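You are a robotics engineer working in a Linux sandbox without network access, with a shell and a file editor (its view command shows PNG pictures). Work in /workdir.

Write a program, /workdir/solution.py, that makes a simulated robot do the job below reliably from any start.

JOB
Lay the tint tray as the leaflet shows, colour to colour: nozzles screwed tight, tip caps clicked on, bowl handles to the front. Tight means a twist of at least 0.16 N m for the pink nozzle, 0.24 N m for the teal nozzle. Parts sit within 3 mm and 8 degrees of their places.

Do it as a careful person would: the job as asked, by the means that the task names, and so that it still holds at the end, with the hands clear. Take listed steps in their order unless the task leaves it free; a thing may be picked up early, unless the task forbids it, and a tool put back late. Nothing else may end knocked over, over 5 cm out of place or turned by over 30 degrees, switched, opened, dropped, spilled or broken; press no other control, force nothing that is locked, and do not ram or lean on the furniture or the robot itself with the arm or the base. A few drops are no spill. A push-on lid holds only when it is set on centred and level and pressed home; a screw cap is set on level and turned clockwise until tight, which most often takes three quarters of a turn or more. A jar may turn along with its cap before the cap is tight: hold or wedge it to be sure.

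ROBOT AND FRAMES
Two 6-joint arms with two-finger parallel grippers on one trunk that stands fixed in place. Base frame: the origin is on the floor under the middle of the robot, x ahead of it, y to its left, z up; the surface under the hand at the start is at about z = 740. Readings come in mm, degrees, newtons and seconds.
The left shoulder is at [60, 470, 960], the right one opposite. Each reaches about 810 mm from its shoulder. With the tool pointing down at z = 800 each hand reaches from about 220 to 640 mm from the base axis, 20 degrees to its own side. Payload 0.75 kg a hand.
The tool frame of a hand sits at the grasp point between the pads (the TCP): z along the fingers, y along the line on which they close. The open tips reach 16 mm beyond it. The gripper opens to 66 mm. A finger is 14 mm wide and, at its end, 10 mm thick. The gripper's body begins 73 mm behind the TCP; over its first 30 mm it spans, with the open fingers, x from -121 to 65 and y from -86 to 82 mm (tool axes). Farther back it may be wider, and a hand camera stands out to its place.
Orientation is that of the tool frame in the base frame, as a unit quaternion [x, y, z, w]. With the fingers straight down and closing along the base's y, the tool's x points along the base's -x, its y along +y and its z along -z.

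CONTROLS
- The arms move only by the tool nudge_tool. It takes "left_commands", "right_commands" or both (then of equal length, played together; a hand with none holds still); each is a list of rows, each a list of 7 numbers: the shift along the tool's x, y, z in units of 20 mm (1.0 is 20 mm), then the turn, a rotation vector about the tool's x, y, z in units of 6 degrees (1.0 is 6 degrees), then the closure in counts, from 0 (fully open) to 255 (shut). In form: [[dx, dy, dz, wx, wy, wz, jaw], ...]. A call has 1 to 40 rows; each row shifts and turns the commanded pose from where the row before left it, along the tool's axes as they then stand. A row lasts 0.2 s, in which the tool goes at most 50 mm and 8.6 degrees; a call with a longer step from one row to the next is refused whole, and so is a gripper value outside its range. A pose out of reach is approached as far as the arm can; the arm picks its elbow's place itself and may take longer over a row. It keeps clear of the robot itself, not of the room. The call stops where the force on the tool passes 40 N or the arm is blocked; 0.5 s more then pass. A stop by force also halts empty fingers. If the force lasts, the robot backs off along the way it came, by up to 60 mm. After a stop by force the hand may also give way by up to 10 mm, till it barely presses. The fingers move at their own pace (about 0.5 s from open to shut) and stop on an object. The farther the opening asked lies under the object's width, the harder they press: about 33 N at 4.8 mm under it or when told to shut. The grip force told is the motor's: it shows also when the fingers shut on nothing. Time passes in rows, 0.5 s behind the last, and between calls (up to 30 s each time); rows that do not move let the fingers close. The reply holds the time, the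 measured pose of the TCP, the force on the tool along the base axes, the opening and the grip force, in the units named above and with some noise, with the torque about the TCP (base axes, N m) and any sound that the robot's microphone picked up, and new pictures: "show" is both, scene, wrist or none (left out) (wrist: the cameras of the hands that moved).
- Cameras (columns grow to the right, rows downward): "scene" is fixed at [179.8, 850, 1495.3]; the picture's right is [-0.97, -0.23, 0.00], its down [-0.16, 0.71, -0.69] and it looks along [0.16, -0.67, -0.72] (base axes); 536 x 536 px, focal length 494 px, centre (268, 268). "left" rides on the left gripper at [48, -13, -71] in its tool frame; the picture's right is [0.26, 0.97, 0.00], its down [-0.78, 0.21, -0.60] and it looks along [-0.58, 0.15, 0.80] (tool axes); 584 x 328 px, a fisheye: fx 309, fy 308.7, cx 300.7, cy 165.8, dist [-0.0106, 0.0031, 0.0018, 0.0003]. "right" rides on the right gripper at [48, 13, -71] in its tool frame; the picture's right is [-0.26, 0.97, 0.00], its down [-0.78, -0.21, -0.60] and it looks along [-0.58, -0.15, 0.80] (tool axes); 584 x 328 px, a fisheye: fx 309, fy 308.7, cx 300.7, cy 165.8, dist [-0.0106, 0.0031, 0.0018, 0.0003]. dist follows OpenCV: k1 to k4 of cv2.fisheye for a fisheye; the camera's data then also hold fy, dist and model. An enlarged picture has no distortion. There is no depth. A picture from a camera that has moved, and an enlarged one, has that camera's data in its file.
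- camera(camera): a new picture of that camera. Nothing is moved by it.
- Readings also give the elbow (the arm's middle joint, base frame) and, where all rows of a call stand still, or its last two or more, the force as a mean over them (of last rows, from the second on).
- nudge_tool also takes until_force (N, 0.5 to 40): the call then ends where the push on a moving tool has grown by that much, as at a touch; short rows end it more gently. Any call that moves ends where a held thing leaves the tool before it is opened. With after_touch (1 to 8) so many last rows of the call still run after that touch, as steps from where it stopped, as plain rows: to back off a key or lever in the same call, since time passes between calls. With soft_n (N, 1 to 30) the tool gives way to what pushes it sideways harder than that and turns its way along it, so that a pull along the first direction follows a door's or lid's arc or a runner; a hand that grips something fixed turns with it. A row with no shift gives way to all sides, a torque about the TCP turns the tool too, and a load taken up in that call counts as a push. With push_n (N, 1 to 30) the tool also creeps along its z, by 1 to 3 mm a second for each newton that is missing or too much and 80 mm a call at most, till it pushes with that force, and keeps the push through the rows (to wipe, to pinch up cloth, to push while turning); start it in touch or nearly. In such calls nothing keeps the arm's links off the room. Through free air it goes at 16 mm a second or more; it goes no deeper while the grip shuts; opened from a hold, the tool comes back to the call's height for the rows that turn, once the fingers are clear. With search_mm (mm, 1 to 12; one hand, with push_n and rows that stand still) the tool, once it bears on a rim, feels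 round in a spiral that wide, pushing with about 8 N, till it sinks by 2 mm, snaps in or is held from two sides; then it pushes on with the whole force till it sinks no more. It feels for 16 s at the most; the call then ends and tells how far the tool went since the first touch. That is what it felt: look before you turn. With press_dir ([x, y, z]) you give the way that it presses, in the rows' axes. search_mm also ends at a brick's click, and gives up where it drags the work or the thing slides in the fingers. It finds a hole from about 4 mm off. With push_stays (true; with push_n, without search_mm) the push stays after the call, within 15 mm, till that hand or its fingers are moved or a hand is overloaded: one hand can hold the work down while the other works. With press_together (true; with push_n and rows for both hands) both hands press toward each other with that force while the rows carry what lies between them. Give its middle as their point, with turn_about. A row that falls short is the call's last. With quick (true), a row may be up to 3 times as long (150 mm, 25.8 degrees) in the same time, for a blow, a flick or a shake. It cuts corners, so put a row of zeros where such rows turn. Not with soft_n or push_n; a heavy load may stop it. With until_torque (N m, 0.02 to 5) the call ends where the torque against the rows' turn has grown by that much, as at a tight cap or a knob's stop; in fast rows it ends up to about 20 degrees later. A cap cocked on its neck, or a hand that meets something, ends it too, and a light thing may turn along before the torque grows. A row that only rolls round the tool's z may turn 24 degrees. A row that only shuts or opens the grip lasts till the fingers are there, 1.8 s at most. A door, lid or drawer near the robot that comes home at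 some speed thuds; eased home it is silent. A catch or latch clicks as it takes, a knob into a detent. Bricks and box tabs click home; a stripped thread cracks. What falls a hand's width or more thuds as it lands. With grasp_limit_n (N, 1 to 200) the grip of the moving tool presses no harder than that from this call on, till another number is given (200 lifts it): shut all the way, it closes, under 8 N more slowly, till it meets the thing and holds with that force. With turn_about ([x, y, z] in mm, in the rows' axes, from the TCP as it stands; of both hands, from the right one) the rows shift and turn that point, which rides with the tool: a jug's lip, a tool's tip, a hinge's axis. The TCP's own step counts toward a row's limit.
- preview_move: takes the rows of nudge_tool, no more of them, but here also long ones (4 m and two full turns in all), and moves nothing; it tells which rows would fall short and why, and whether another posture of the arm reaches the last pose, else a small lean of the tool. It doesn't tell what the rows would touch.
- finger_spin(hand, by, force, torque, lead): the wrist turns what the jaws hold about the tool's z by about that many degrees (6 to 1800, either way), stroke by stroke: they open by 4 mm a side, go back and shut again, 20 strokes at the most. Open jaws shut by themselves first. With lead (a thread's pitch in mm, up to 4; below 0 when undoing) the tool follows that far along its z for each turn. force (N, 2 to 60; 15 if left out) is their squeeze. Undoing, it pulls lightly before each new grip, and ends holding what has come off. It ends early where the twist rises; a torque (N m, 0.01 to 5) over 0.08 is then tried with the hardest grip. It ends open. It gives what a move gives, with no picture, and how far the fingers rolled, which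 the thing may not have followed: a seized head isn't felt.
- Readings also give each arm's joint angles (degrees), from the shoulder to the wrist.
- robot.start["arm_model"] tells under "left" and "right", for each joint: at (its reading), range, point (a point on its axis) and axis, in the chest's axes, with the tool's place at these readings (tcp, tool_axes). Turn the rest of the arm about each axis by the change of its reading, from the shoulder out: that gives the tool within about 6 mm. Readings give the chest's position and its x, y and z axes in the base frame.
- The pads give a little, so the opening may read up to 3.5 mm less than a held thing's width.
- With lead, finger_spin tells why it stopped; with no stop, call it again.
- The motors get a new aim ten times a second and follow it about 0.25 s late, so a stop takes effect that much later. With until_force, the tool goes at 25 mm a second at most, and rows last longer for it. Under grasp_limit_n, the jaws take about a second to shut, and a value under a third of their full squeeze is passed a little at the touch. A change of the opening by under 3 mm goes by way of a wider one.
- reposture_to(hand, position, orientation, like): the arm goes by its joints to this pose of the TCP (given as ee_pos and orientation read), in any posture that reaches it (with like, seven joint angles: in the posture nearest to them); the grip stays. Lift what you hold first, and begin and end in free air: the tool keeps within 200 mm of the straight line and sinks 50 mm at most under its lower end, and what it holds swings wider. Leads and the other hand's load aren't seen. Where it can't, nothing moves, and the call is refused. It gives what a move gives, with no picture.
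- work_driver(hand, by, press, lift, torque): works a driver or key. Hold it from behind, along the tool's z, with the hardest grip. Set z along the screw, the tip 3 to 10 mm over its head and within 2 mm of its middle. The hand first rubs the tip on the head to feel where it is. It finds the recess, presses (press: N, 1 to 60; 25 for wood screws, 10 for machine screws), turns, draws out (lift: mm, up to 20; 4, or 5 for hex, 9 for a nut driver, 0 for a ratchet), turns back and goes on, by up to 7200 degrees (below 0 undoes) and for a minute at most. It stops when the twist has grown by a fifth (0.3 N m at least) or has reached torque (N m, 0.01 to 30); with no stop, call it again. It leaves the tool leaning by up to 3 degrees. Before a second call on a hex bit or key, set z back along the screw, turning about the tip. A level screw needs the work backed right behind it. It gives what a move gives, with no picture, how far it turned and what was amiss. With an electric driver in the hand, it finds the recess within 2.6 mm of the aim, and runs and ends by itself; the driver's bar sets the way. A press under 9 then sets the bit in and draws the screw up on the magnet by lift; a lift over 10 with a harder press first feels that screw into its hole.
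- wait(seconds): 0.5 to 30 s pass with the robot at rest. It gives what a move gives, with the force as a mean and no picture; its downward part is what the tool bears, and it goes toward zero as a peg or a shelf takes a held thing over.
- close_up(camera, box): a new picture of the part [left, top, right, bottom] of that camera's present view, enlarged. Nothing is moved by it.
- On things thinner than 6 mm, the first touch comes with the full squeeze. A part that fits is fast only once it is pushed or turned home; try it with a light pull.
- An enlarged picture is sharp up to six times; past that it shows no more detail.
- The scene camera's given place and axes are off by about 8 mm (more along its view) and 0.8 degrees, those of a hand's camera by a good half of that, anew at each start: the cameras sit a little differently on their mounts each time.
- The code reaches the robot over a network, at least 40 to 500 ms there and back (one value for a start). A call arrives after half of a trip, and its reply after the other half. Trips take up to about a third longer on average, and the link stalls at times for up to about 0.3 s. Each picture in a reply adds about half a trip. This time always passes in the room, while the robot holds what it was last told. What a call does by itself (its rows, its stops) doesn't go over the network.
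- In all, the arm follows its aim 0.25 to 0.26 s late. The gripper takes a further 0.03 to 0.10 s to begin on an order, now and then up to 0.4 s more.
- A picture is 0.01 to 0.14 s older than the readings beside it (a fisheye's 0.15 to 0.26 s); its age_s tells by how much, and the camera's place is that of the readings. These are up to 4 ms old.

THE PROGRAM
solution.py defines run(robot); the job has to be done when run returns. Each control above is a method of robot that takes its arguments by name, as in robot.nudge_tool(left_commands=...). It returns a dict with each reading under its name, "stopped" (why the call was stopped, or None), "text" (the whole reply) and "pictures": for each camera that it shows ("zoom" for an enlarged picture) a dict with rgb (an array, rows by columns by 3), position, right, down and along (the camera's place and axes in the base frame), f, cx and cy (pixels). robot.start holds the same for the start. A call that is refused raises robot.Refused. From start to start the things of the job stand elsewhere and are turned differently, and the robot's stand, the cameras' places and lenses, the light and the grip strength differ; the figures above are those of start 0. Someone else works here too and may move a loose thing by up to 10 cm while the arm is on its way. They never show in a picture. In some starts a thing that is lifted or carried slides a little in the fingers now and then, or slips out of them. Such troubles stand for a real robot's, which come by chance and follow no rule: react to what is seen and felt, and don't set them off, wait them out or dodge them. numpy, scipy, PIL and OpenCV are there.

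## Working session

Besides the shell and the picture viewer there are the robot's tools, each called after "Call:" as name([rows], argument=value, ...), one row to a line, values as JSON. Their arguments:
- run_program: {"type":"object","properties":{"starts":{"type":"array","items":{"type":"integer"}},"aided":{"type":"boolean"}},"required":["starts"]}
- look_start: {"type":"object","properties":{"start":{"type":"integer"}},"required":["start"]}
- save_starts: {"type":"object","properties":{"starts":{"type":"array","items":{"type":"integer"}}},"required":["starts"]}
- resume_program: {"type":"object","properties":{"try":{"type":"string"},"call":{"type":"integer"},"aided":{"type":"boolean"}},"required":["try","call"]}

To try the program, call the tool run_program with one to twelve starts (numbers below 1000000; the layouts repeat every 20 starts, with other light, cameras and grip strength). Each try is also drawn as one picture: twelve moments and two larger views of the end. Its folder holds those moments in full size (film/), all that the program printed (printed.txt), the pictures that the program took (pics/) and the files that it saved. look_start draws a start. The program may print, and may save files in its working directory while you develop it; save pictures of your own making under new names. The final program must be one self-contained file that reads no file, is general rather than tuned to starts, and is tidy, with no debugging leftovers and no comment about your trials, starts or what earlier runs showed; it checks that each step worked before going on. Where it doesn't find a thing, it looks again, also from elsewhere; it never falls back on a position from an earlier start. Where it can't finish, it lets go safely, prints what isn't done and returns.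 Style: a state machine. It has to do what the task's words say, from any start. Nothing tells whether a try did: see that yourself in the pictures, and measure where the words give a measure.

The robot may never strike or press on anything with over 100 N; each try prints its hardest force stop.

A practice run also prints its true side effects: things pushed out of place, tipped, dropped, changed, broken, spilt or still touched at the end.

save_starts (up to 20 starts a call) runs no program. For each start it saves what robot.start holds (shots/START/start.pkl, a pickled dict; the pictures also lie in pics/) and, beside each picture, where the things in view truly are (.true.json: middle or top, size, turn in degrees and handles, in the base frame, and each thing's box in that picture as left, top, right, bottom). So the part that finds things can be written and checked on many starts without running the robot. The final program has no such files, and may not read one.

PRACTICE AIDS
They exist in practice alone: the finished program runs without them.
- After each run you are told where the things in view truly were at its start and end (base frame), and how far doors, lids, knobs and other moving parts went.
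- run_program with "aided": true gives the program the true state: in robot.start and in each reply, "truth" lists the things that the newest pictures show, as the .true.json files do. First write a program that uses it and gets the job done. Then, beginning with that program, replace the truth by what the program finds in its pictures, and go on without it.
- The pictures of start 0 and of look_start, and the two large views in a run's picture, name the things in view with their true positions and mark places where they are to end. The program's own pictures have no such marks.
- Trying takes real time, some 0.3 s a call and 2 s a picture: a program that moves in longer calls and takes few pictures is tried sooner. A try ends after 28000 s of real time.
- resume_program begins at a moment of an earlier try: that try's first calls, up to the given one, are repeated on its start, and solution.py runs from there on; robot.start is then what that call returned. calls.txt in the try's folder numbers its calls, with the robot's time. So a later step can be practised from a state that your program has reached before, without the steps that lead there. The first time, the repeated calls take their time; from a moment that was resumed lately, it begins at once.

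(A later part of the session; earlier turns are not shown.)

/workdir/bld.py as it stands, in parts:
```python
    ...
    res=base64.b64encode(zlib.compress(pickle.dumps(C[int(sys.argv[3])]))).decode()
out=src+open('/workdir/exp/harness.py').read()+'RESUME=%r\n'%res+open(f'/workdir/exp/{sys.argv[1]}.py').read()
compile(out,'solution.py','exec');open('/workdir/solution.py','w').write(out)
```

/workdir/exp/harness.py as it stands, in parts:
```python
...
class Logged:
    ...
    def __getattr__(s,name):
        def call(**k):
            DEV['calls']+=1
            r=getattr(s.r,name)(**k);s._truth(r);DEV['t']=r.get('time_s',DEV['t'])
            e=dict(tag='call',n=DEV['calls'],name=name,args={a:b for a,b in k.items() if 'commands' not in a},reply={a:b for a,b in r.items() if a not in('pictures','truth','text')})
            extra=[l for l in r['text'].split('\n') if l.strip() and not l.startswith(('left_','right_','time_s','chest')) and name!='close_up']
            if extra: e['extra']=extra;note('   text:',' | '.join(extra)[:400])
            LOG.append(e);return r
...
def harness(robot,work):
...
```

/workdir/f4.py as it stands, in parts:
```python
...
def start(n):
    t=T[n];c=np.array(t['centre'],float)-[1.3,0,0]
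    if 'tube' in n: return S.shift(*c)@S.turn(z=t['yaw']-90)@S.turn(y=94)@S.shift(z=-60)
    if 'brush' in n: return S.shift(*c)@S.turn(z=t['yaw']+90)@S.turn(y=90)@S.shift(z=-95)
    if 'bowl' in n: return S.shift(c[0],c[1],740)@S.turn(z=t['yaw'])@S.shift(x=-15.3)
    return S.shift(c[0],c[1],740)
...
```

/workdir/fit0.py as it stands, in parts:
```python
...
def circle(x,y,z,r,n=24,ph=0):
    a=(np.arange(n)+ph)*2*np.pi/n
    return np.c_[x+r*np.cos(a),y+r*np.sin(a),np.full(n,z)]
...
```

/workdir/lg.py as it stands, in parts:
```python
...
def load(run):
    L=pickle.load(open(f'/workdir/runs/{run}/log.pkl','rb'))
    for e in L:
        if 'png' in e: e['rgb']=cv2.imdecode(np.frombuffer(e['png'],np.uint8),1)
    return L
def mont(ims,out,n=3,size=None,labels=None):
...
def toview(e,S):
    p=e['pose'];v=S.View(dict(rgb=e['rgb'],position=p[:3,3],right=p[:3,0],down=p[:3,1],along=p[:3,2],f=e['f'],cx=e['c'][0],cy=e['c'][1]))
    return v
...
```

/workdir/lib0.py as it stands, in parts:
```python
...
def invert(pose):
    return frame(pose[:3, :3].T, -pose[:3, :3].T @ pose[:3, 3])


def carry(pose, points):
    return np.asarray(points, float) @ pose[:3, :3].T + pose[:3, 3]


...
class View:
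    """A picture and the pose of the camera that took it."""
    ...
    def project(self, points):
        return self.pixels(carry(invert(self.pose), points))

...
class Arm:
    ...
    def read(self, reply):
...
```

Call:
run_program(starts=[3,2], aided=true)

```text
start 3: the program ran to its end; ended at 242 s after 145 calls; force stops 0; side effects: none; picture: runs/011_start3/film.png
truly, at the start (base frame, mm): tint tray middle [378.0, 47.0, 766.0], turned -88.0 degrees; pink colour bowl middle [576.0, 238.0, 766.0], turned 3.0 degrees; pink banded bottle middle [581.0, -242.0, 797.0], turned -70.0 degrees; pink tint tube middle [283.0, -224.0, 750.0], turned -10.0 degrees; pink colour brush middle [546.0, 63.0, 753.0], turned -177.0 degrees; teal colour bowl middle [383.0, 354.0, 766.0], turned -99.0 degrees; teal banded bottle middle [582.0, -103.0, 797.0], turned -85.0 degrees; teal tint tube middle [363.0, -214.0, 750.0], turned -4.0 degrees; teal colour brush middle [601.0, 35.0, 753.0], turned -177.0 degrees; pink nozzle middle [553.0, -168.0, 765.0], turned -67.0 degrees; pink tip cap middle [433.0, -150.0, 749.0], turned 141.0 degrees; teal nozzle middle [487.0, -195.0, 765.0], turned -63.0 degrees; teal tip cap middle [422.0, -272.0, 749.0], turned -75.0 degrees; brush rest middle [574.0, 49.0, 745.0], turned -88.0 degrees
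truly, at the end (base frame, mm): tint tray middle [378.0, 47.0, 766.0], turned -88.0 degrees; pink colour bowl middle [576.0, 238.0, 766.0], turned 3.0 degrees; pink banded bottle middle [439.0, 85.0, 804.0], turned 7.0 degrees; pink tint tube middle [283.0, -224.0, 750.0], turned -10.0 degrees; pink colour brush middle [546.0, 63.0, 753.0], turned -177.0 degrees; teal colour bowl middle [383.0, 354.0, 766.0], turned -99.0 degrees; teal banded bottle middle [441.0, 12.0, 804.0], turned -70.0 degrees; teal tint tube middle [363.0, -214.0, 750.0], turned -4.0 degrees; teal colour brush middle [601.0, 35.0, 753.0], turned -177.0 degrees; pink nozzle middle [553.0, -168.0, 765.0], turned -67.0 degrees; pink tip cap middle [433.0, -150.0, 749.0], turned 141.0 degrees; teal nozzle middle [487.0, -195.0, 765.0], turned -63.0 degrees; teal tip cap middle [422.0, -272.0, 749.0], turned -75.0 degrees; brush rest middle [574.0, 49.0, 745.0], turned -88.0 degrees; pink mailer right front ear middle [304.0, 713.0, 741.0], turned to -0.0 degrees (shut 90.0, open 0.0); tint tray leaflet middle [786.0, 122.0, 873.0], turned -97.0 degrees
truly, parts that move: pink mailer right inner wall turns from 90 (shut) to 0 (open) degrees: -0 at the start, -0 to -0 on the way, -0 at the end; pink mailer right front ear turns from 90 (shut) to 0 (open) degrees: -0 at the start, -0 to -0 on the way, -0 at the end; pink mailer right wall top turns from 90 (shut) to 0 (open) degrees: -0 at the start, -0 to -0 on the way, -0 at the end
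[126 217s]    text: right joints allow a turn about the tool's z of: [160.0, -180.0]
[127 218s]    text: right joints allow a turn about the tool's z of: [160.0, -180.0]
[127 218s] miss [0.04 0.03 1.19]
[128 219s]    text: right joints allow a turn about the tool's z of: [160.0, -180.0]
[129 220s]    text: right joints allow a turn about the tool's z of: [160.0, -180.0]
[130 221s]    text: right joints allow a turn about the tool's z of: [160.0, -180.0]
[131 222s]    text: right joints allow a turn about the tool's z of: [160.0, -180.0]
[132 223s]    text: right joints allow a turn about the tool's z of: [160.0, -180.0]
[133 224s]    text: right joints allow a turn about the tool's z of: [160.0, -180.0]
[134 225s]    text: right joints allow a turn about the tool's z of: [160.0, -180.0]
[134 225s] short 1.090233054205797 [2.4, 3.2, 5.4]
[135 225s]   fit teal bottle OK n [78] sup 0.69 moved [-0.33 -0.32  0.04] 0.2deg doubt 0.6 err [-0.13  6.99  0.16] tilt true 1 mine 0.2
[136 226s]    text: right joints allow a turn about the tool's z of: [160.0, -180.0]
[137 228s]    text: right joints allow a turn about the tool's z of: [160.0, -180.0]
[138 229s]    text: right joints allow a turn about the tool's z of: [160.0, -180.0]
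[139 230s]    text: right joints allow a turn about the tool's z of: [160.0, -180.0]
[140 232s]    text: right joints allow a turn about the tool's z of: [160.0, -180.0]
[141 233s]    text: right joints allow a turn about the tool's z of: [160.0, -180.0]
[142 234s]    text: right joints allow a turn about the tool's z of: [160.0, -180.0]
[143 234s]   fit teal bottle OK n [95] sup 0.84 moved [-0.82 -0.65 -1.56] 0.4deg doubt 0.5 err [-0.29  6.65 -0.75] tilt true 0 mine 0.1
[143 234s] CHECKPOINT teal bottle placed
[143 234s] pink nozzle [('right', 3, 315, np.float64(2.9))]
[144 242s]    text: right joints allow a turn about the tool's z of: [70.0, -270.0]
[145 242s]   fit pink nozzle FAILED n [4] sup 0.05 moved [-1.32  0.5  -0.37] 0.0deg doubt 1.4 err [0. 0. 0.] tilt true 0 mine 0.0
Traceback (most recent call last):
  File "solution.py", line 1455, in harness
    try: work(r,c)
         ~~~~^^^^^
  File "solution.py", line 1492, in work
    hands.pick(part,leg)
    ~~~~~~~~~~^^^^^^^^^^
  File "solution.py", line 1335, in pick
    aim_anew(3.0)
    ~~~~~~~~^^^^^
  File "solution.py", line 1329, in aim_anew
    raise Trouble("the %s is not where it was" % part.name)
<run_path>.Trouble: the pink nozzle is not where it was

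[145 242s] END cpu 22

start 2: the program ran to its end; ended at 304 s after 202 calls; force stops 0; side effects: lay nozzle pink is still touched; picture: runs/011_start2/film.png
truly, at the start (base frame, mm): tint tray middle [353.0, 56.0, 766.0], turned -88.0 degrees; pink colour bowl middle [538.0, 395.0, 766.0], turned -15.0 degrees; pink banded bottle middle [594.0, -240.0, 797.0], turned 135.0 degrees; pink tint tube middle [287.0, -200.0, 750.0], turned 15.0 degrees; pink colour brush middle [543.0, 132.0, 753.0], turned 170.0 degrees; teal colour bowl middle [350.0, 356.0, 766.0], turned 30.0 degrees; teal banded bottle middle [543.0, -64.0, 797.0], turned 90.0 degrees; teal tint tube middle [373.0, -198.0, 750.0], turned 3.0 degrees; teal colour brush middle [590.0, 93.0, 753.0], turned 170.0 degrees; pink nozzle middle [569.0, -128.0, 765.0], turned -122.0 degrees; pink tip cap middle [464.0, -188.0, 749.0], turned 100.0 degrees; teal nozzle middle [503.0, -142.0, 765.0], turned 171.0 degrees; teal tip cap middle [528.0, -192.0, 749.0], turned -59.0 degrees; brush rest middle [567.0, 112.0, 745.0], turned -100.0 degrees
truly, at the end (base frame, mm): tint tray middle [353.0, 56.0, 766.0], turned -88.0 degrees; pink colour bowl middle [538.0, 395.0, 766.0], turned -15.0 degrees; pink banded bottle middle [413.0, 95.0, 804.0], turned -163.0 degrees; pink tint tube middle [287.0, -200.0, 750.0], turned 15.0 degrees; pink colour brush middle [543.0, 132.0, 753.0], turned 170.0 degrees; teal colour bowl middle [350.0, 356.0, 766.0], turned 30.0 degrees; teal banded bottle middle [416.0, 23.0, 804.0], turned 92.0 degrees; teal tint tube middle [373.0, -198.0, 750.0], turned 3.0 degrees; teal colour brush middle [590.0, 93.0, 753.0], turned 170.0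 degrees; pink nozzle middle [410.0, 91.0, 893.0], turned -60.0 degrees; pink tip cap middle [464.0, -188.0, 749.0], turned 100.0 degrees; brush rest middle [567.0, 112.0, 745.0], turned -100.0 degrees; pink mailer right front ear middle [305.0, 712.0, 741.0], turned to -0.0 degrees (shut 90.0, open 0.0); tint tray leaflet middle [778.0, 179.0, 873.0], turned -96.0 degrees; pink mailer right inner wall middle [385.0, 634.0, 741.0], turned to -0.0 degrees (shut 90.0, open 0.0); pink mailer right wall top middle [385.0, 667.0, 741.0], turned to -0.0 degrees (shut 90.0, open 0.0)
truly, parts that move: pink mailer right inner wall turns from 90 (shut) to 0 (open) degrees: -0 at the start, -0 to -0 on the way, -0 at the end; pink mailer right front ear turns from 90 (shut) to 0 (open) degrees: -0 at the start, -0 to -0 on the way, -0 at the end; pink mailer right wall top turns from 90 (shut) to 0 (open) degrees: -0 at the start, -0 to -0 on the way, -0 at the end
 a turn about the tool's z of: [110.0, -230.0]
[181 278s]    text: right joints allow a turn about the tool's z of: [110.0, -230.0]
[182 279s]    text: right joints allow a turn about the tool's z of: [110.0, -230.0]
[183 280s]    text: right joints allow a turn about the tool's z of: [110.0, -230.0]
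[184 281s]    text: right joints allow a turn about the tool's z of: [110.0, -230.0]
[185 281s]   fit pink nozzle OK n [57] sup 0.75 moved [ 0.71  0.33 -0.13] 1.1deg doubt 0.5 err [ 1.23  2.39 -1.07] tilt true 0 mine 1.4
[185 281s] CHECKPOINT nozzle picked
[186 287s]    text: right joints allow a turn about the tool's z of: [180.0, -170.0]
[187 287s]   fit pink nozzle OK n [36] sup 0.92 moved [0.27 0.41 0.21] 2.6deg doubt 1.1 err [ 0.45  2.5  -1.21] tilt true 1 mine 2.1
[187 287s]   fit pink bottle OK n [38] sup 0.97 moved [-2.16 -4.15 -2.41] 1.8deg doubt 1.9 err [-1.14 -0.23  2.66] tilt true 0 mine 2.2
[188 289s]    text: right joints allow a turn about the tool's z of: [180.0, -170.0]
[189 290s]    text: right joints allow a turn about the tool's z of: [180.0, -170.0]
[190 291s]    text: right joints allow a turn about the tool's z of: [180.0, -170.0]
[191 292s]    text: right joints allow a turn about the tool's z of: [180.0, -170.0]
[192 293s]    text: right joints allow a turn about the tool's z of: [180.0, -170.0]
[193 294s]    text: right joints allow a turn about the tool's z of: [180.0, -170.0]
[194 295s]    text: right joints allow a turn about the tool's z of: [180.0, -170.0]
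[194 295s] miss [-0.2  -0.14 -0.73]
[195 295s]   fit pink nozzle OK n [39] sup 1.00 moved [-0.14 -0.22 -0.07] 0.4deg doubt 0.8 err [ 0.43  2.65 -0.36] tilt true 3 mine 1.9
[195 295s]   fit pink bottle OK n [22] sup 1.00 moved [0.09 1.42 0.15] 0.8deg doubt 1.4 err [-1.05  1.19  2.81] tilt true 0 mine 1.5
[196 296s]    text: right joints allow a turn about the tool's z of: [180.0, -170.0]
[197 297s]    text: right joints allow a turn about the tool's z of: [180.0, -170.0]
[198 298s]    text: right joints allow a turn about the tool's z of: [180.0, -170.0]
[199 300s]    text: right joints allow a turn about the tool's z of: [180.0, -170.0]
[200 301s]    text: right joints allow a turn about the tool's z of: [180.0, -170.0]
[201 302s]    text: right joints allow a turn about the tool's z of: [180.0, -170.0]
[202 304s]    text: right joints allow a turn about the tool's z of: [180.0, -170.0]
[202 304s] miss [-0.24 -0.2  -0.51]
[202 304s] CHECKPOINT nozzle over
[202 304s] END cpu 22
```

```bash
cd /workdir && cut -c1-230 runs/011_start3/printed.txt
```

```text
[3 6s]    text: right joints allow a turn about the tool's z of: [170.0, -170.0]
[3 6s] left 74 viewpoints
[4 14s]    text: left joints allow a turn about the tool's z of: [30.0, -320.0]
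[5 14s] [ -52.5    25.09   68.03  -11.26   70.17 -145.23] [ 0.06  0.02  0.43 -0.11 -0.04  0.01] True
[6 19s]    text: left joints allow a turn about the tool's z of: [60.0, -280.0]
[7 19s] [ -22.24   51.53   26.88   18.81  110.17 -112.56] [ 0.04  0.17 -1.14 -0.05  0.73  0.1 ] True
[8 24s]    text: left joints allow a turn about the tool's z of: [90.0, -260.0]
[9 24s] [-21.73   4.94 103.22  21.03  68.96 -85.39] [-0.02 -0.56 -0.1  -0.19 -0.07  0.31] True
[10 29s]    text: left joints allow a turn about the tool's z of: [160.0, -180.0]
[11 29s] [-51.04 -17.3  127.56   3.99  50.04 -10.99] [ 0.06 -0.67  0.07  0.01 -0.11  0.04] True
[12 34s]    text: left joints allow a turn about the tool's z of: [240.0, -100.0]
[13 34s] [-47.54  52.56  30.56  19.01 104.02  71.03] [ 0.02 -0.24 -0.04  0.06  0.21 -0.05] True
[14 39s]    text: left joints allow a turn about the tool's z of: [260.0, -90.0]
[15 39s] [-78.94  23.11  84.88 -21.02  69.35  85.97] [-0.01  0.68  0.03  0.19 -0.13 -0.26] True
[16 44s]    text: left joints allow a turn about the tool's z of: [290.0, -50.0]
[17 44s] [-46.19  34.36  63.9   17.03  70.44 122.05] [ 0.02 -0.17  0.51 -0.13 -0.03 -0.09] True
[18 52s]    text: left joints allow a turn about the tool's z of: [120.0, -220.0]
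[18 52s] right 32 viewpoints
[19 60s]    text: right joints allow a turn about the tool's z of: [20.0, -320.0]
[20 60s] [  53.73   51.77   32.16   -8.9    78.14 -153.28] [ 0.02 -0.28  0.29  0.01 -0.24  0.02] True
[21 65s]    text: right joints allow a turn about the tool's z of: [90.0, -250.0]
[22 65s] [ 85.45  45.07  39.23  19.98  93.81 -83.78] [-0.03  0.99  0.06 -0.19  0.25 -0.01] True
[23 69s]    text: right joints allow a turn about the tool's z of: [100.0, -240.0]
[24 69s] [ 83.76  20.5   81.15  19.02  70.26 -68.97] [ 0.01 -0.06  0.13 -0.25 -0.11  0.03] True
[25 73s]    text: right joints allow a turn about the tool's z of: [150.0, -200.0]
[26 73s] [ 65.81  31.52  49.27   0.    99.21 -25.81] [-0.03  0.17 -0.37 -0.08  0.12  0.  ] True
[27 77s]    text: right joints allow a turn about the tool's z of: [170.0, -170.0]
[28 77s] [ 61.48  -2.55 112.58   0.66  49.97  -1.82] [-0.11 -0.39 -0.15  0.11  0.11 -0.1 ] True
[29 81s]    text: right joints allow a turn about the tool's z of: [240.0, -100.0]
[30 81s] [ 38.79  20.02  89.91 -19.92  61.64  69.45] [ 0.04 -0.12  0.26  0.09 -0.21  0.03] True
[31 86s]    text: right joints allow a turn about the tool's z of: [290.0, -50.0]
[32 86s] [ 61.23  50.41  34.76  17.51  85.13 118.77] [ 0.18 -0.46  0.79 -0.16 -0.46 -0.07] True
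[33 92s]    text: right joints allow a turn about the tool's z of: [170.0, -170.0]
[33 92s] [378.53  51.63 740.  ] [-0.88  0.28  0.26 -3.96  0.17  3.25] [ 0.32  0.19 -0.23 -0.87 -1.42  1.84]
[33 92s] CHECKPOINT calibrated
[33 92s] pink bottle [('right', 4, 300, np.float64(2.5))]
[34 103s]    text: right joints allow a turn about the tool's z of: [60.0, -280.0]
[35 103s]   fit pink bottle OK n [103] sup 0.79 moved [ 4.58  7.82 -0.19] 0.4deg doubt 0.5 err [ 4.58  7.82 -0.19] tilt true 0 mine 0.4
[36 104s]    text: right joints allow a turn about the tool's z of: [60.0, -280.0]
[37 105s]    text: right joints allow a turn about the tool's z of: [60.0, -280.0]
[38 106s]    text: right joints allow a turn about the tool's z of: [60.0, -280.0]
[39 107s]    text: right joints allow a turn about the tool's z of: [60.0, -280.0]
[40 107s]   fit pink bottle OK n [81] sup 0.91 moved [ 0.2  -0.18 -0.43] 0.1deg doubt 0.6 err [ 4.78  7.64 -0.61] tilt true 0 mine 0.4
[41 108s]    text: right joints allow a turn about the tool's z of: [60.0, -280.0] | the right upper arm leant on something, up to 6 N
[42 110s]    text: right joints allow a turn about the tool's z of: [60.0, -280.0] | the right upper arm leant on something, up to 6 N
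[43 110s]    text: right joints allow a turn about the tool's z of: [60.0, -280.0] | the right upper arm leant on something, up to 11 N
[44 112s]    text: right joints allow a turn about the tool's z of: [60.0, -280.0] | the right upper arm leant on something, up to 9 N
[45 113s]    text: right joints allow a turn about the tool's z of: [60.0, -280.0] | the right upper arm leant on something, up to 5 N
[46 114s]    text: right joints allow a turn about the tool's z of: [60.0, -280.0] | the right upper arm leant on something, up to 7 N
[47 116s]    text: right joints allow a turn about the tool's z of: [60.0, -280.0] | the right upper arm leant on something, up to 8 N
[48 117s]    text: right joints allow a turn about the tool's z of: [60.0, -280.0] | the right upper arm leant on something, up to 8 N
[49 118s]    text: right joints allow a turn about the tool's z of: [60.0, -280.0] | the right upper arm leant on something, up to 10 N
[50 119s]    text: right joints allow a turn about the tool's z of: [60.0, -280.0] | the right upper arm leant on something, up to 9 N
[51 120s]    text: right joints allow a turn about the tool's z of: [60.0, -280.0] | the right upper arm leant on something, up to 12 N
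[51 120s] miss [ 2.22 -2.23  1.11]
[52 122s]    text: right joints allow a turn about the tool's z of: [60.0, -280.0] | the right upper arm leant on something, up to 12 N
[52 122s] gap 42.3 22.5 part in tool [-2.68  1.05  1.84  0.11 -0.08  0.22]
[53 123s]    text: right joints allow a turn about the tool's z of: [60.0, -280.0] | the right upper arm leant on something, up to 10 N
[54 124s]    text: right joints allow a turn about the tool's z of: [60.0, -280.0]
[55 125s]    text: right joints allow a turn about the tool's z of: [60.0, -280.0]
[56 125s]   fit pink bottle OK n [71] sup 0.78 moved [ 0.93  0.29 -0.26] 1.4deg doubt 0.8 err [ 4.38  7.22 -1.5 ] tilt true 1 mine 1.2
[57 133s]    text: right joints allow a turn about the tool's z of: [100.0, -240.0]
[58 133s]   fit pink bottle OK n [46] sup 0.90 moved [ 0.54  0.52 -0.62] 1.5deg doubt 1.5 err [ 0.35  6.62 -1.23] tilt true 1 mine 2.0
[58 133s]   fit tray OK n [219] sup 0.92 moved [-0.67  2.38 -0.15] 0.3deg doubt 0.4 err [-0.15  7.01 -0.15] tilt true 0 mine 0.3
[59 135s]    text: right joints allow a turn about the tool's z of: [100.0, -240.0]
[60 136s]    text: right joints allow a turn about the tool's z of: [100.0, -240.0]
[61 137s]    text: right joints allow a turn about the tool's z of: [100.0, -250.0]
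[62 138s]    text: right joints allow a turn about the tool's z of: [100.0, -250.0]
[63 139s]    text: right joints allow a turn about the tool's z of: [100.0, -250.0]
[63 139s] miss [ 0.19 -0.64 -0.55]
[64 139s]   fit pink bottle OK n [45] sup 0.90 moved [-0.05  0.05  0.  ] 0.1deg doubt 1.3 err [ 0.72  7.04 -1.26] tilt true 2 mine 0.4
[64 139s]   fit tray OK n [228] sup 0.91 moved [ 0.14 -0.53 -0.01] 0.1deg doubt 0.4 err [-0.    6.48 -0.15] tilt true 0 mine 0.3
[65 140s]    text: right joints allow a turn about the tool's z of: [100.0, -250.0]
[66 141s]    text: right joints allow a turn about the tool's z of: [100.0, -250.0]
[67 142s]    text: right joints allow a turn about the tool's z of: [100.0, -250.0]
[68 144s]    text: right joints allow a turn about the tool's z of: [100.0, -250.0]
[69 145s]    text: right joints allow a turn about the tool's z of: [100.0, -250.0]
[70 146s]    text: right joints allow a turn about the tool's z of: [100.0, -250.0]
[71 147s]    text: right joints allow a turn about the tool's z of: [100.0, -250.0]
[72 149s]    text: right joints allow a turn about the tool's z of: [100.0, -250.0]
[73 150s]    text: right joints allow a turn about the tool's z of: [100.0, -250.0]
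[74 151s]    text: right joints allow a turn about the tool's z of: [90.0, -250.0]
[75 152s]    text: right joints allow a turn about the tool's z of: [90.0, -250.0]
[75 152s] miss [1.06 1.11 2.41]
[76 154s]    text: right joints allow a turn about the tool's z of: [90.0, -250.0]
[77 155s]    text: right joints allow a turn about the tool's z of: [90.0, -250.0]
[78 156s]    text: right joints allow a turn about the tool's z of: [90.0, -250.0]
[79 157s]    text: right joints allow a turn about the tool's z of: [90.0, -250.0]
[80 158s]    text: right joints allow a turn about the tool's z of: [90.0, -250.0]
[81 159s]    text: right joints allow a turn about the tool's z of: [90.0, -250.0]
[82 160s]    text: right joints allow a turn about the tool's z of: [90.0, -250.0]
[83 161s]    text: right joints allow a turn about the tool's z of: [90.0, -250.0]
[84 162s]    text: right joints allow a turn about the tool's z of: [90.0, -250.0]
[84 162s] short 1.0715403763475357 [-9.5, -19.6, 4.2]
[85 162s]   fit pink bottle OK n [98] sup 0.86 moved [-0.78 -0.24  0.29] 0.2deg doubt 0.5 err [-0.47  7.23 -1.11] tilt true 2 mine 0.2
[86 163s]    text: right joints allow a turn about the tool's z of: [90.0, -250.0]
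[87 165s]    text: right joints allow a turn about the tool's z of: [90.0, -250.0]
[88 166s]    text: right joints allow a turn about the tool's z of: [90.0, -250.0]
[89 167s]    text: right joints allow a turn about the tool's z of: [90.0, -250.0]
[90 168s]    text: right joints allow a turn about the tool's z of: [90.0, -250.0]
[91 169s]    text: right joints allow a turn about the tool's z of: [90.0, -250.0]
[92 170s]    text: right joints allow a turn about the tool's z of: [90.0, -250.0]
[93 171s]    text: right joints allow a turn about the tool's z of: [90.0, -250.0]
[94 172s]    text: right joints allow a turn about the tool's z of: [90.0, -250.0]
[95 173s]    text: right joints allow a turn about the tool's z of: [90.0, -250.0]
[96 173s]   fit pink bottle OK n [80] sup 0.76 moved [ 1.16 -0.67 -2.37] 1.4deg doubt 0.8 err [-0.34  6.54  0.51] tilt true 0 mine 1.3
[96 173s] CHECKPOINT pink bottle placed
[96 173s] teal bottle [('right', 3, 30, np.float64(1.9))]
[97 182s]    text: right joints allow a turn about the tool's z of: [160.0, -180.0]
[98 182s]   fit teal bottle OK n [116] sup 0.91 moved [ 1.78  6.85 -0.72] 0.2deg doubt 0.5 err [ 1.78  6.85 -0.72] tilt true 0 mine 0.2
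[99 183s]    text: right joints allow a turn about the tool's z of: [160.0, -180.0]
[100 184s]    text: right joints allow a turn about the tool's z of: [160.0, -180.0]
[101 185s]    text: right joints allow a turn about the tool's z of: [160.0, -180.0]
[102 186s]    text: right joints allow a turn about the tool's z of: [160.0, -180.0]
[103 187s]    text: right joints allow a turn about the tool's z of: [160.0, -180.0]
[104 188s]    text: right joints allow a turn about the tool's z of: [160.0, -180.0]
[105 188s]   fit teal bottle OK n [102] sup 0.83 moved [-0.29  0.78 -0.26] 0.1deg doubt 0.5 err [ 1.49  7.63 -0.98] tilt true 0 mine 0.3
[106 189s]    text: right joints allow a turn about the tool's z of: [160.0, -180.0]
[107 190s]    text: right joints allow a turn about the tool's z of: [160.0, -180.0]
[108 192s]    text: right joints allow a turn about the tool's z of: [160.0, -180.0]
[109 193s]    text: right joints allow a turn about the tool's z of: [160.0, -180.0]
[110 194s]    text: right joints allow a turn about the tool's z of: [160.0, -180.0]
[111 195s]    text: right joints allow a turn about the tool's z of: [160.0, -180.0]
[112 197s]    text: right joints allow a turn about the tool's z of: [160.0, -180.0]
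[113 198s]    text: right joints allow a turn about the tool's z of: [160.0, -180.0]
[114 199s]    text: right joints allow a turn about the tool's z of: [160.0, -180.0]
[115 200s]    text: right joints allow a turn about the tool's z of: [160.0, -180.0]
[115 200s] miss [-0.6   0.01 -0.9 ]
[116 202s]    text: right joints allow a turn about the tool's z of: [160.0, -180.0]
[116 202s] gap 42.5 23.1 part in tool [ 1.93 -0.19  0.52  0.11  0.28  0.12]
[117 204s]    text: right joints allow a turn about the tool's z of: [160.0, -180.0]
[118 205s]    text: right joints allow a turn about the tool's z of: [160.0, -180.0]
[119 206s]    text: right joints allow a turn about the tool's z of: [160.0, -180.0]
[120 206s]   fit teal bottle OK n [95] sup 0.81 moved [-0.34  1.23  1.01] 1.4deg doubt 0.5 err [ 1.31  7.54 -0.21] tilt true 0 mine 1.6
[121 212s]    text: right joints allow a turn about the tool's z of: [160.0, -180.0]
[122 212s]   fit teal bottle OK n [37] sup 0.70 moved [ 0.31  0.55 -0.19] 0.4deg doubt 1.8 err [ 0.17  7.14 -0.3 ] tilt true 1 mine 0.2
[122 212s]   fit tray OK n [277] sup 0.98 moved [ 0.23 -0.42 -0.19] 0.2deg doubt 0.2 err [ 0.23  6.06 -0.35] tilt true 0 mine 0.2
[123 214s]    text: right joints allow a turn about the tool's z of: [160.0, -180.0]
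[124 215s]    text: right joints allow a turn about the tool's z of: [160.0, -180.0]
[124 215s] miss [ 0.01 -0.32 -0.07]
[125 215s]   fit teal bottle OK n [36] sup 0.67 moved [ 0.13 -0.05  0.09] 0.2deg doubt 1.6 err [ 0.15  7.06 -0.2 ] tilt true 2 mine 0.3
[125 215s]   fit tray OK n [275] sup 0.98 moved [-0.08  0.12  0.06] 0.1deg doubt 0.2 err [ 0.14  6.17 -0.28] tilt true 0 mine 0.1
[126 217s]    text: right joints allow a turn about the tool's z of: [160.0, -180.0]
[127 218s]    text: right joints allow a turn about the tool's z of: [160.0, -180.0]
[127 218s] miss [0.04 0.03 1.19]
[128 219s]    text: right joints allow a turn about the tool's z of: [160.0, -180.0]
[129 220s]    text: right joints allow a turn about the tool's z of: [160.0, -180.0]
[130 221s]    text: right joints allow a turn about the tool's z of: [160.0, -180.0]
[131 222s]    text: right joints allow a turn about the tool's z of: [160.0, -180.0]
[132 223s]    text: right joints allow a turn about the tool's z of: [160.0, -180.0]
[133 224s]    text: right joints allow a turn about the tool's z of: [160.0, -180.0]
[134 225s]    text: right joints allow a turn about the tool's z of: [160.0, -180.0]
[134 225s] short 1.090233054205797 [2.4, 3.2, 5.4]
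[135 225s]   fit teal bottle OK n [78] sup 0.69 moved [-0.33 -0.32  0.04] 0.2deg doubt 0.6 err [-0.13  6.99  0.16] tilt true 1 mine 0.2
[136 226s]    text: right joints allow a turn about the tool's z of: [160.0, -180.0]
[137 228s]    text: right joints allow a turn about the tool's z of: [160.0, -180.0]
[138 229s]    text: right joints allow a turn about the tool's z of: [160.0, -180.0]
[139 230s]    text: right joints allow a turn about the tool's z of: [160.0, -180.0]
[140 232s]    text: right joints allow a turn about the tool's z of: [160.0, -180.0]
[141 233s]    text: right joints allow a turn about the tool's z of: [160.0, -180.0]
[142 234s]    text: right joints allow a turn about the tool's z of: [160.0, -180.0]
[143 234s]   fit teal bottle OK n [95] sup 0.84 moved [-0.82 -0.65 -1.56] 0.4deg doubt 0.5 err [-0.29  6.65 -0.75] tilt true 0 mine 0.1
[143 234s] CHECKPOINT teal bottle placed
[143 234s] pink nozzle [('right', 3, 315, np.float64(2.9))]
[144 242s]    text: right joints allow a turn about the tool's z of: [70.0, -270.0]
[145 242s]   fit pink nozzle FAILED n [4] sup 0.05 moved [-1.32  0.5  -0.37] 0.0deg doubt 1.4 err [0. 0. 0.] tilt true 0 mine 0.0
Traceback (most recent call last):
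  File "solution.py", line 1455, in harness
    try: work(r,c)
         ~~~~^^^^^
  File "solution.py", line 1492, in work
    hands.pick(part,leg)
    ~~~~~~~~~~^^^^^^^^^^
  File "solution.py", line 1335, in pick
    aim_anew(3.0)
    ~~~~~~~~^^^^^
  File "solution.py", line 1329, in aim_anew
    raise Trouble("the %s is not where it was" % part.name)
<run_path>.Trouble: the pink nozzle is not where it was

[145 242s] END cpu 22
```

```bash
cd /workdir && python - <<'EOF'
s=open('exp/harness.py').read()
s=s.replace("""l.startswith(('left_','right_','time_s','chest')) and name!='close_up']""","""l.startswith(('left_','right_','time_s','chest')) and 'joints allow a turn' not in l and name!='close_up']""")
open('exp/harness.py','w').write(s)
EOF
cat > /tmp/a.py <<'EOF'
import sys;sys.path.insert(0,'/workdir')
from lg import *
import lib0 as S
np.set_printoptions(precision=1,suppress=True,linewidth=190)
L=load('011_start3')
for e in L:
    if e['tag']=='call' and e['n'] in(34,39,41,43,52,53,54):
        r=e['reply'];print(e['n'],r['right_joint angles'],r['right_elbow'],r['right_ee_pos'],r['right_contact_force'])
print(L[-1].keys(),[e for e in L if e['tag']=='view'][-1]['state']['corner'])
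EOF
python /tmp/a.py; ls runs/011_start3/film; grep -v "joints allow a turn about the tool's z of: [^|]*$" runs/011_start2/printed.txt | cut -c1-200 | tail -n +17
```

```text
34 [40.9, 58.0, 0.0, 47.4, -44.6, 88.4, 110.1] [275.4, -282.1, 1069.5] [562.2, -220.7, 850.5] [-13.3, -12.2, -0.7]
39 [38.6, 60.5, 0.0, 47.3, -45.8, 84.4, 110.7] [287.7, -290.3, 1056.6] [580.5, -236.3, 826.5] [-20.3, -13.1, 4.0]
41 [38.4, 60.9, 0.0, 47.2, -46.0, 83.7, 110.7] [288.8, -288.3, 1055.1] [583.3, -237.6, 823.1] [-21.5, -14.3, 5.3]
43 [38.4, 61.5, 0.0, 45.8, -46.0, 84.6, 110.4] [291.3, -287.6, 1051.6] [584.2, -237.3, 824.4] [-25.0, -17.8, 4.7]
52 [38.4, 61.5, 0.0, 46.3, -45.9, 84.7, 110.4] [291.3, -287.6, 1051.6] [581.9, -238.9, 821.5] [5.9, 9.1, 2.0]
53 [38.5, 61.5, 0.0, 45.9, -45.4, 85.7, 109.5] [290.0, -287.3, 1049.9] [579.5, -238.8, 822.7] [3.3, 1.6, -7.2]
54 [38.5, 61.5, 0.0, 45.9, -45.8, 85.7, 109.5] [290.0, -287.3, 1049.9] [580.5, -239.1, 824.3] [12.2, 10.7, -6.8]
dict_keys(['tag', 'name', 'views', 'before', 'pose', 'count', 'support']) [ 230. -320.]
00_0s.png
01_20s.png
02_34s.png
03_60s.png
04_81s.png
05_92s.png
06_114s.png
07_133s.png
08_157s.png
09_192s.png
10_214s.png
11_242s.png
[33 93s] [353.56  57.16 740.  ] [-0.06 -0.08  0.43 -0.68 -0.91 -1.79] [-0.42  0.18 -0.23 -1.63 -0.08  0.46]
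[33 93s] CHECKPOINT calibrated
[33 93s] pink bottle [('right', 4, 315, np.float64(2.5))]
[35 103s]   fit pink bottle OK n [111] sup 0.87 moved [ 1.77  2.6  -0.59] 0.1deg doubt 0.5 err [ 1.77  2.6  -0.59] tilt true 0 mine 0.1
[40 108s]   fit pink bottle OK n [89] sup 1.00 moved [ 0.16 -0.18 -0.13] 0.1deg doubt 0.6 err [ 1.92  2.42 -0.71] tilt true 0 mine 0.1
[44 112s]    text: right joints allow a turn about the tool's z of: [70.0, -280.0] | the right upper arm leant on something, up to 4 N
[44 112s] miss [ 0.46 -0.48 -0.12]
[45 114s]    text: right joints allow a turn about the tool's z of: [70.0, -280.0] | the right upper arm leant on something, up to 4 N
[45 114s] gap 41.4 23.1 part in tool [-0.44 -0.58  0.48  0.42 -0.11 -0.18]
[49 117s]   fit pink bottle OK n [76] sup 0.86 moved [ 0.13  0.35 -0.02] 0.6deg doubt 1.0 err [ 2.04  2.77 -0.89] tilt true 1 mine 1.2
[51 125s]   fit pink bottle OK n [51] sup 0.84 moved [ 0.34 -0.12 -1.08] 2.7deg doubt 1.2 err [ 0.58  2.23 -1.71] tilt true 0 mine 2.9
[51 125s]   fit tray OK n [254] sup 0.96 moved [-0.16  1.12 -0.05] 0.3deg doubt 0.4 err [ 0.4   2.28 -0.05] tilt true 0 mine 0.2
[54 128s] miss [-0.42 -0.55 -0.18]
[55 128s]   fit pink bottle OK n [54] sup 0.89 moved [ 0.14 -0.08 -0.02] 0.1deg doubt 1.1 err [ 0.85  2.74 -1.09] tilt true 3 mine 0.3
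[55 128s]   fit tray OK n [263] sup 0.95 moved [-0.46  0.18  0.  ] 0.1deg doubt 0.3 err [-0.06  2.46 -0.05] tilt true 0 mine 0.1
[65 141s] miss [-0.72 -1.01 -2.83]
[80 157s] short 0.6616661024078768 [-6.7, -18.6, 3.4]
[81 157s]   fit pink bottle OK n [97] sup 0.83 moved [-1.04 -0.12  0.54] 0.4deg doubt 0.5 err [ 0.6   1.86 -0.99] tilt true 2 mine 0.2
[91 167s]   fit pink bottle FAILED n [28] sup 0.25 moved [-0.47 -1.44 -1.95] 0.7deg doubt 1.3 err [1.01 3.92 5.07] tilt true 0 mine 0.4
[91 167s] CHECKPOINT pink bottle placed
[91 167s] teal bottle [('right', 2, 45, np.float64(1.8))]
[93 175s]   fit teal bottle OK n [139] sup 0.99 moved [ 0.62  1.96 -0.7 ] 0.1deg doubt 0.4 err [ 0.62  1.96 -0.7 ] tilt true 0 mine 0.1
[100 181s]   fit teal bottle OK n [98] sup 0.77 moved [ 0.54  2.05 -0.05] 0.4deg doubt 0.5 err [ 1.16  4.01 -0.75] tilt true 0 mine 0.4
[108 191s] miss [-0.27  0.11  0.74]
[109 192s] gap 42.7 23.0 part in tool [ 0.94 -0.66  1.07  0.21  0.34 -0.01]
[118 201s]   fit teal bottle OK n [106] sup 0.83 moved [-0.39 -0.03  2.03] 0.4deg doubt 0.5 err [ 0.61  1.58 -0.73] tilt true 0 mine 0.4
[120 208s]   fit teal bottle OK n [49] sup 0.80 moved [0.35 0.24 0.03] 0.6deg doubt 1.3 err [ 0.59  1.64 -1.26] tilt true 0 mine 0.6
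[120 208s]   fit tray OK n [248] sup 0.94 moved [-0.16 -1.02  0.03] 0.2deg doubt 0.2 err [-0.22  1.44 -0.02] tilt true 0 mine 0.1
[125 213s] miss [-0.29  0.55 -1.04]
[126 213s]   fit teal bottle OK n [44] sup 0.75 moved [-0.11  0.01  0.01] 0.2deg doubt 1.3 err [ 0.05  2.09 -0.79] tilt true 1 mine 0.2
[126 213s]   fit tray OK n [251] sup 0.95 moved [ 0.02  0.5  -0.4 ] 0.1deg doubt 0.2 err [-0.2   1.94 -0.43] tilt true 0 mine 0.1
[137 227s] miss [ 0.36 -1.42 -2.41]
[152 243s] short 1.6695587875104996 [-3.5, -3.2, -2.2]
[153 243s]   fit teal bottle OK n [72] sup 0.69 moved [-0.31 -0.31 -0.05] 0.7deg doubt 0.7 err [ 0.79  1.59 -0.3 ] tilt true 1 mine 0.4
[164 254s]   fit teal bottle OK n [69] sup 0.53 moved [-2.81 -2.36  0.16] 1.4deg doubt 0.7 err [-0.37  0.87  3.83] tilt true 0 mine 1.4
[164 254s] CHECKPOINT teal bottle placed
[164 254s] pink nozzle [('right', 3, 0, np.float64(2.9))]
[166 262s]   fit pink nozzle OK n [80] sup 0.95 moved [ 1.59  2.11 -0.67] 0.3deg doubt 0.4 err [ 1.59  2.11 -0.67] tilt true 0 mine 0.3
[172 268s]   fit pink nozzle OK n [73] sup 0.95 moved [-0.54  0.53 -0.33] 0.0deg doubt 0.4 err [ 1.05  2.64 -1.01] tilt true 0 mine 0.2
[176 272s] miss [-0.3  -0.41 -0.2 ]
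[177 274s] gap 30.3 22.9 part in tool [ 0.35 -0.04 -0.41  0.31  0.09 -0.62]
[185 281s]   fit pink nozzle OK n [57] sup 0.75 moved [ 0.71  0.33 -0.13] 1.1deg doubt 0.5 err [ 1.23  2.39 -1.07] tilt true 0 mine 1.4
[185 281s] CHECKPOINT nozzle picked
[187 287s]   fit pink nozzle OK n [36] sup 0.92 moved [0.27 0.41 0.21] 2.6deg doubt 1.1 err [ 0.45  2.5  -1.21] tilt true 1 mine 2.1
[187 287s]   fit pink bottle OK n [38] sup 0.97 moved [-2.16 -4.15 -2.41] 1.8deg doubt 1.9 err [-1.14 -0.23  2.66] tilt true 0 mine 2.2
[194 295s] miss [-0.2  -0.14 -0.73]
[195 295s]   fit pink nozzle OK n [39] sup 1.00 moved [-0.14 -0.22 -0.07] 0.4deg doubt 0.8 err [ 0.43  2.65 -0.36] tilt true 3 mine 1.9
[195 295s]   fit pink bottle OK n [22] sup 1.00 moved [0.09 1.42 0.15] 0.8deg doubt 1.4 err [-1.05  1.19  2.81] tilt true 0 mine 1.5
[202 304s] miss [-0.24 -0.2  -0.51]
[202 304s] CHECKPOINT nozzle over
[202 304s] END cpu 22
```

View /workdir/runs/011_start3/film.png

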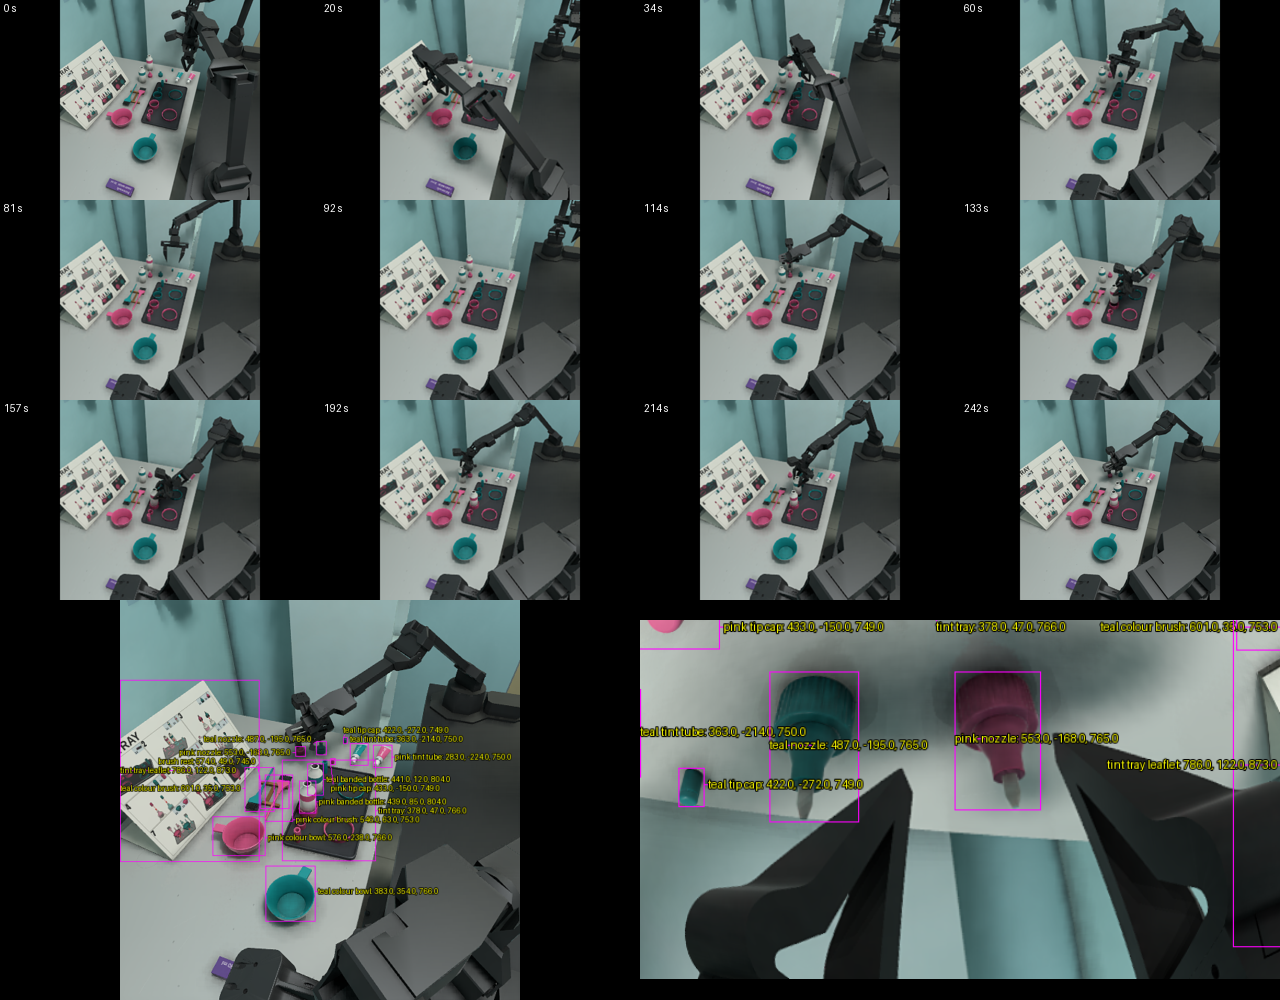

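```bash
cd /workdir && cat > /tmp/a.py <<'EOF'
import sys;sys.path.insert(0,'/workdir')
from lg import *
import lib0 as S
L=load('011_start2')
for e in L:
    if e['tag']=='call' and 38<e['n']<48 and 'right_elbow' in e['reply']:
        r=e['reply'];print(e['n'],r['right_joint angles'],r['right_elbow'],r['right_ee_pos'],r['right_contact_force'],'leant' in str(e.get('extra')))
m=max((e['reply']['right_joint angles'][1],e['reply']['right_joint angles'][0],e['n']) for e in L if e['tag']=='call' and 'right_elbow' in e['reply'] and e['n']>50);print(m)
im=cv2.imread('runs/011_start3/film/06_114s.png');print(im.shape)
cv2.imwrite('/tmp/o.png',cv2.resize(im[0:260,150:536],None,fx=2.6,fy=2.6,interpolation=cv2.INTER_CUBIC))
EOF
python /tmp/a.py; python -c "
import pickle;d=pickle.load(open('/workdir/shots/3/start.pkl','rb'));print(d['arm_model']['right'])"
```

```text
39 [38.5, 52.6, 0.0, 62.8, -50.8, 67.5, 104.6] [273.0, -297.1, 1093.5] [591.1, -230.5, 828.2] [-16.0, -11.2, 4.0] False
41 [38.3, 53.2, 0.0, 62.2, -51.0, 67.2, 104.6] [275.2, -299.9, 1092.1] [594.1, -231.3, 826.2] [-16.2, -11.3, 4.3] False
42 [38.1, 53.2, 0.0, 62.2, -51.0, 67.2, 104.4] [276.0, -298.8, 1094.6] [594.8, -233.1, 825.7] [-0.1, 1.7, 3.7] False
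43 [37.9, 53.5, 0.0, 61.8, -50.9, 67.2, 104.1] [277.4, -302.4, 1092.2] [596.2, -234.2, 824.4] [-16.9, -10.2, 4.2] False
44 [37.9, 53.6, 0.0, 62.1, -51.2, 66.9, 104.8] [279.0, -299.8, 1089.8] [595.7, -234.6, 822.4] [-14.0, -11.3, 4.8] True
45 [37.9, 53.6, 0.0, 62.1, -51.3, 66.8, 104.5] [279.0, -299.8, 1089.8] [596.1, -234.2, 822.3] [-3.9, -2.0, 4.8] True
46 [38.0, 53.6, 0.0, 62.0, -50.6, 67.7, 103.6] [279.0, -299.8, 1089.8] [593.6, -234.6, 822.5] [1.6, 0.9, -7.0] False
47 [37.9, 53.5, 0.0, 61.9, -50.6, 67.7, 103.6] [278.7, -297.7, 1092.9] [594.1, -235.1, 823.4] [5.1, 4.7, -7.6] False
(59.0, 40.3, 109)
(400, 640, 3)
{'at': [38.56, -1.55, 0.0, 100.24, -0.09, 81.79, 38.26], 'range': [[-175.0, 175.0], [-104.0, 70.0], [0.0, 0.0], [2.0, 178.0], [-175.0, 175.0], [-105.0, 126.0], [-175.0, 175.0]], 'point': [[60.0, -470.0, -48.1], [60.0, -470.0, 0.0], [60.0, -470.0, 0.0], [100.2, -438.0, 301.5], [254.8, -314.7, 271.3], [332.1, -253.1, 256.2], [331.5, -253.8, 151.4]], 'axis': [[0.0, 0.0, 1.0], [-0.6233, 0.782, 0.0], [0.0, 0.0, 0.0], [-0.6233, 0.782, 0.0], [0.773, 0.6162, -0.151], [-0.6235, 0.7818, -0.0015], [-0.0056, -0.0063, -1.0]], 'slides': [False, False, False, False, False, False, False], 'tcp': [331.1, -254.4, 56.5], 'tool_axes': [[-1.0, -0.0046, 0.0048], [-0.0047, 1.0, -0.0063], [-0.0048, -0.0063, -1.0]]}
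```

View /tmp/o.png

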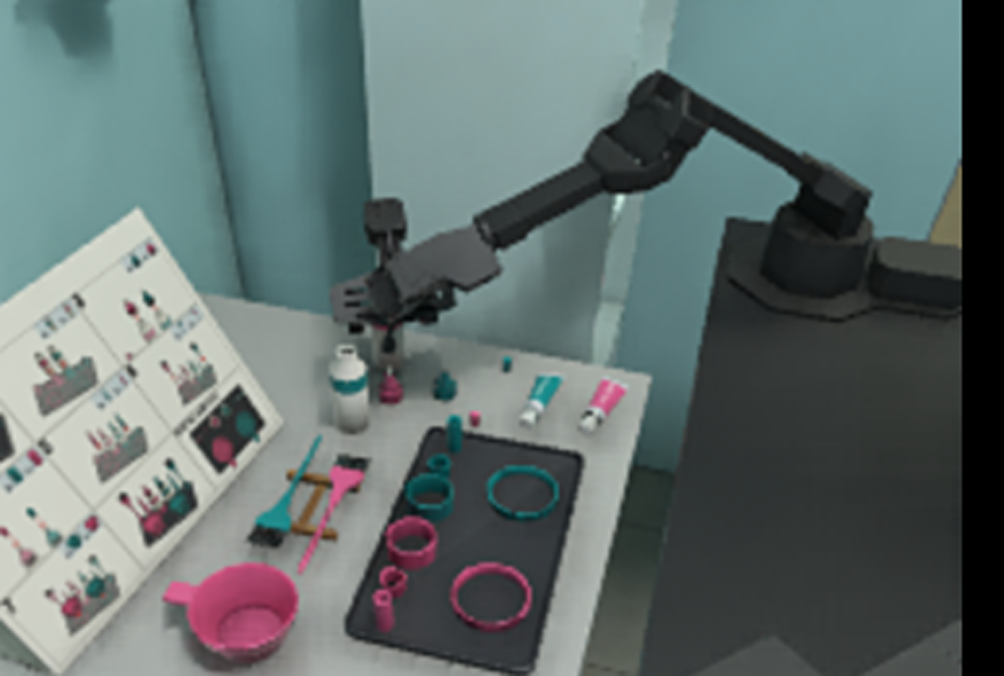

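```bash
cd /workdir && cat > /tmp/a.py <<'EOF'
import sys;sys.path.insert(0,'/workdir')
from lg import *
import lib0 as S
ims=[]
def draw(v,x0,y0):
    im=v.rgb.copy()
    for (x,y),c in (((x0+87,y0-38),(255,0,0)),((x0,y0),(0,255,0)),((x0+430,y0-38),(0,0,255))):
        for z in range(0,1400,20):
            P=np.array([x,y,z],float)
            if S.carry(S.invert(v.pose),P)[2]>20:
                p=v.project(P)
                if np.abs(p).max()<3000: cv2.circle(im,tuple(p.astype(int)),2 if z%100==0 else 1,c,-1)
    return im
L=load('008_start14')
for e in [e for e in L if e['tag']=='room'][:2]: ims.append(draw(toview(e,S),280,-320));print(e['pose'][:3,3])
L=load('011_start3')
V=[e for e in L if e['tag']=='view' and e['side']=='right']
ims.append(draw(toview(V[-1],S),230,-320))
import pickle
d=pickle.load(open('shots/3/start.pkl','rb'));ims.append(draw(S.View(d['pictures']['scene']),230,-320))
mont(ims,'/tmp/o.png',2)
EOF
python /tmp/a.py
```

```text
[  28.31984302 -204.75694268  950.86695228]
[ 300.86238767 -112.70904345 1077.85538681]
```

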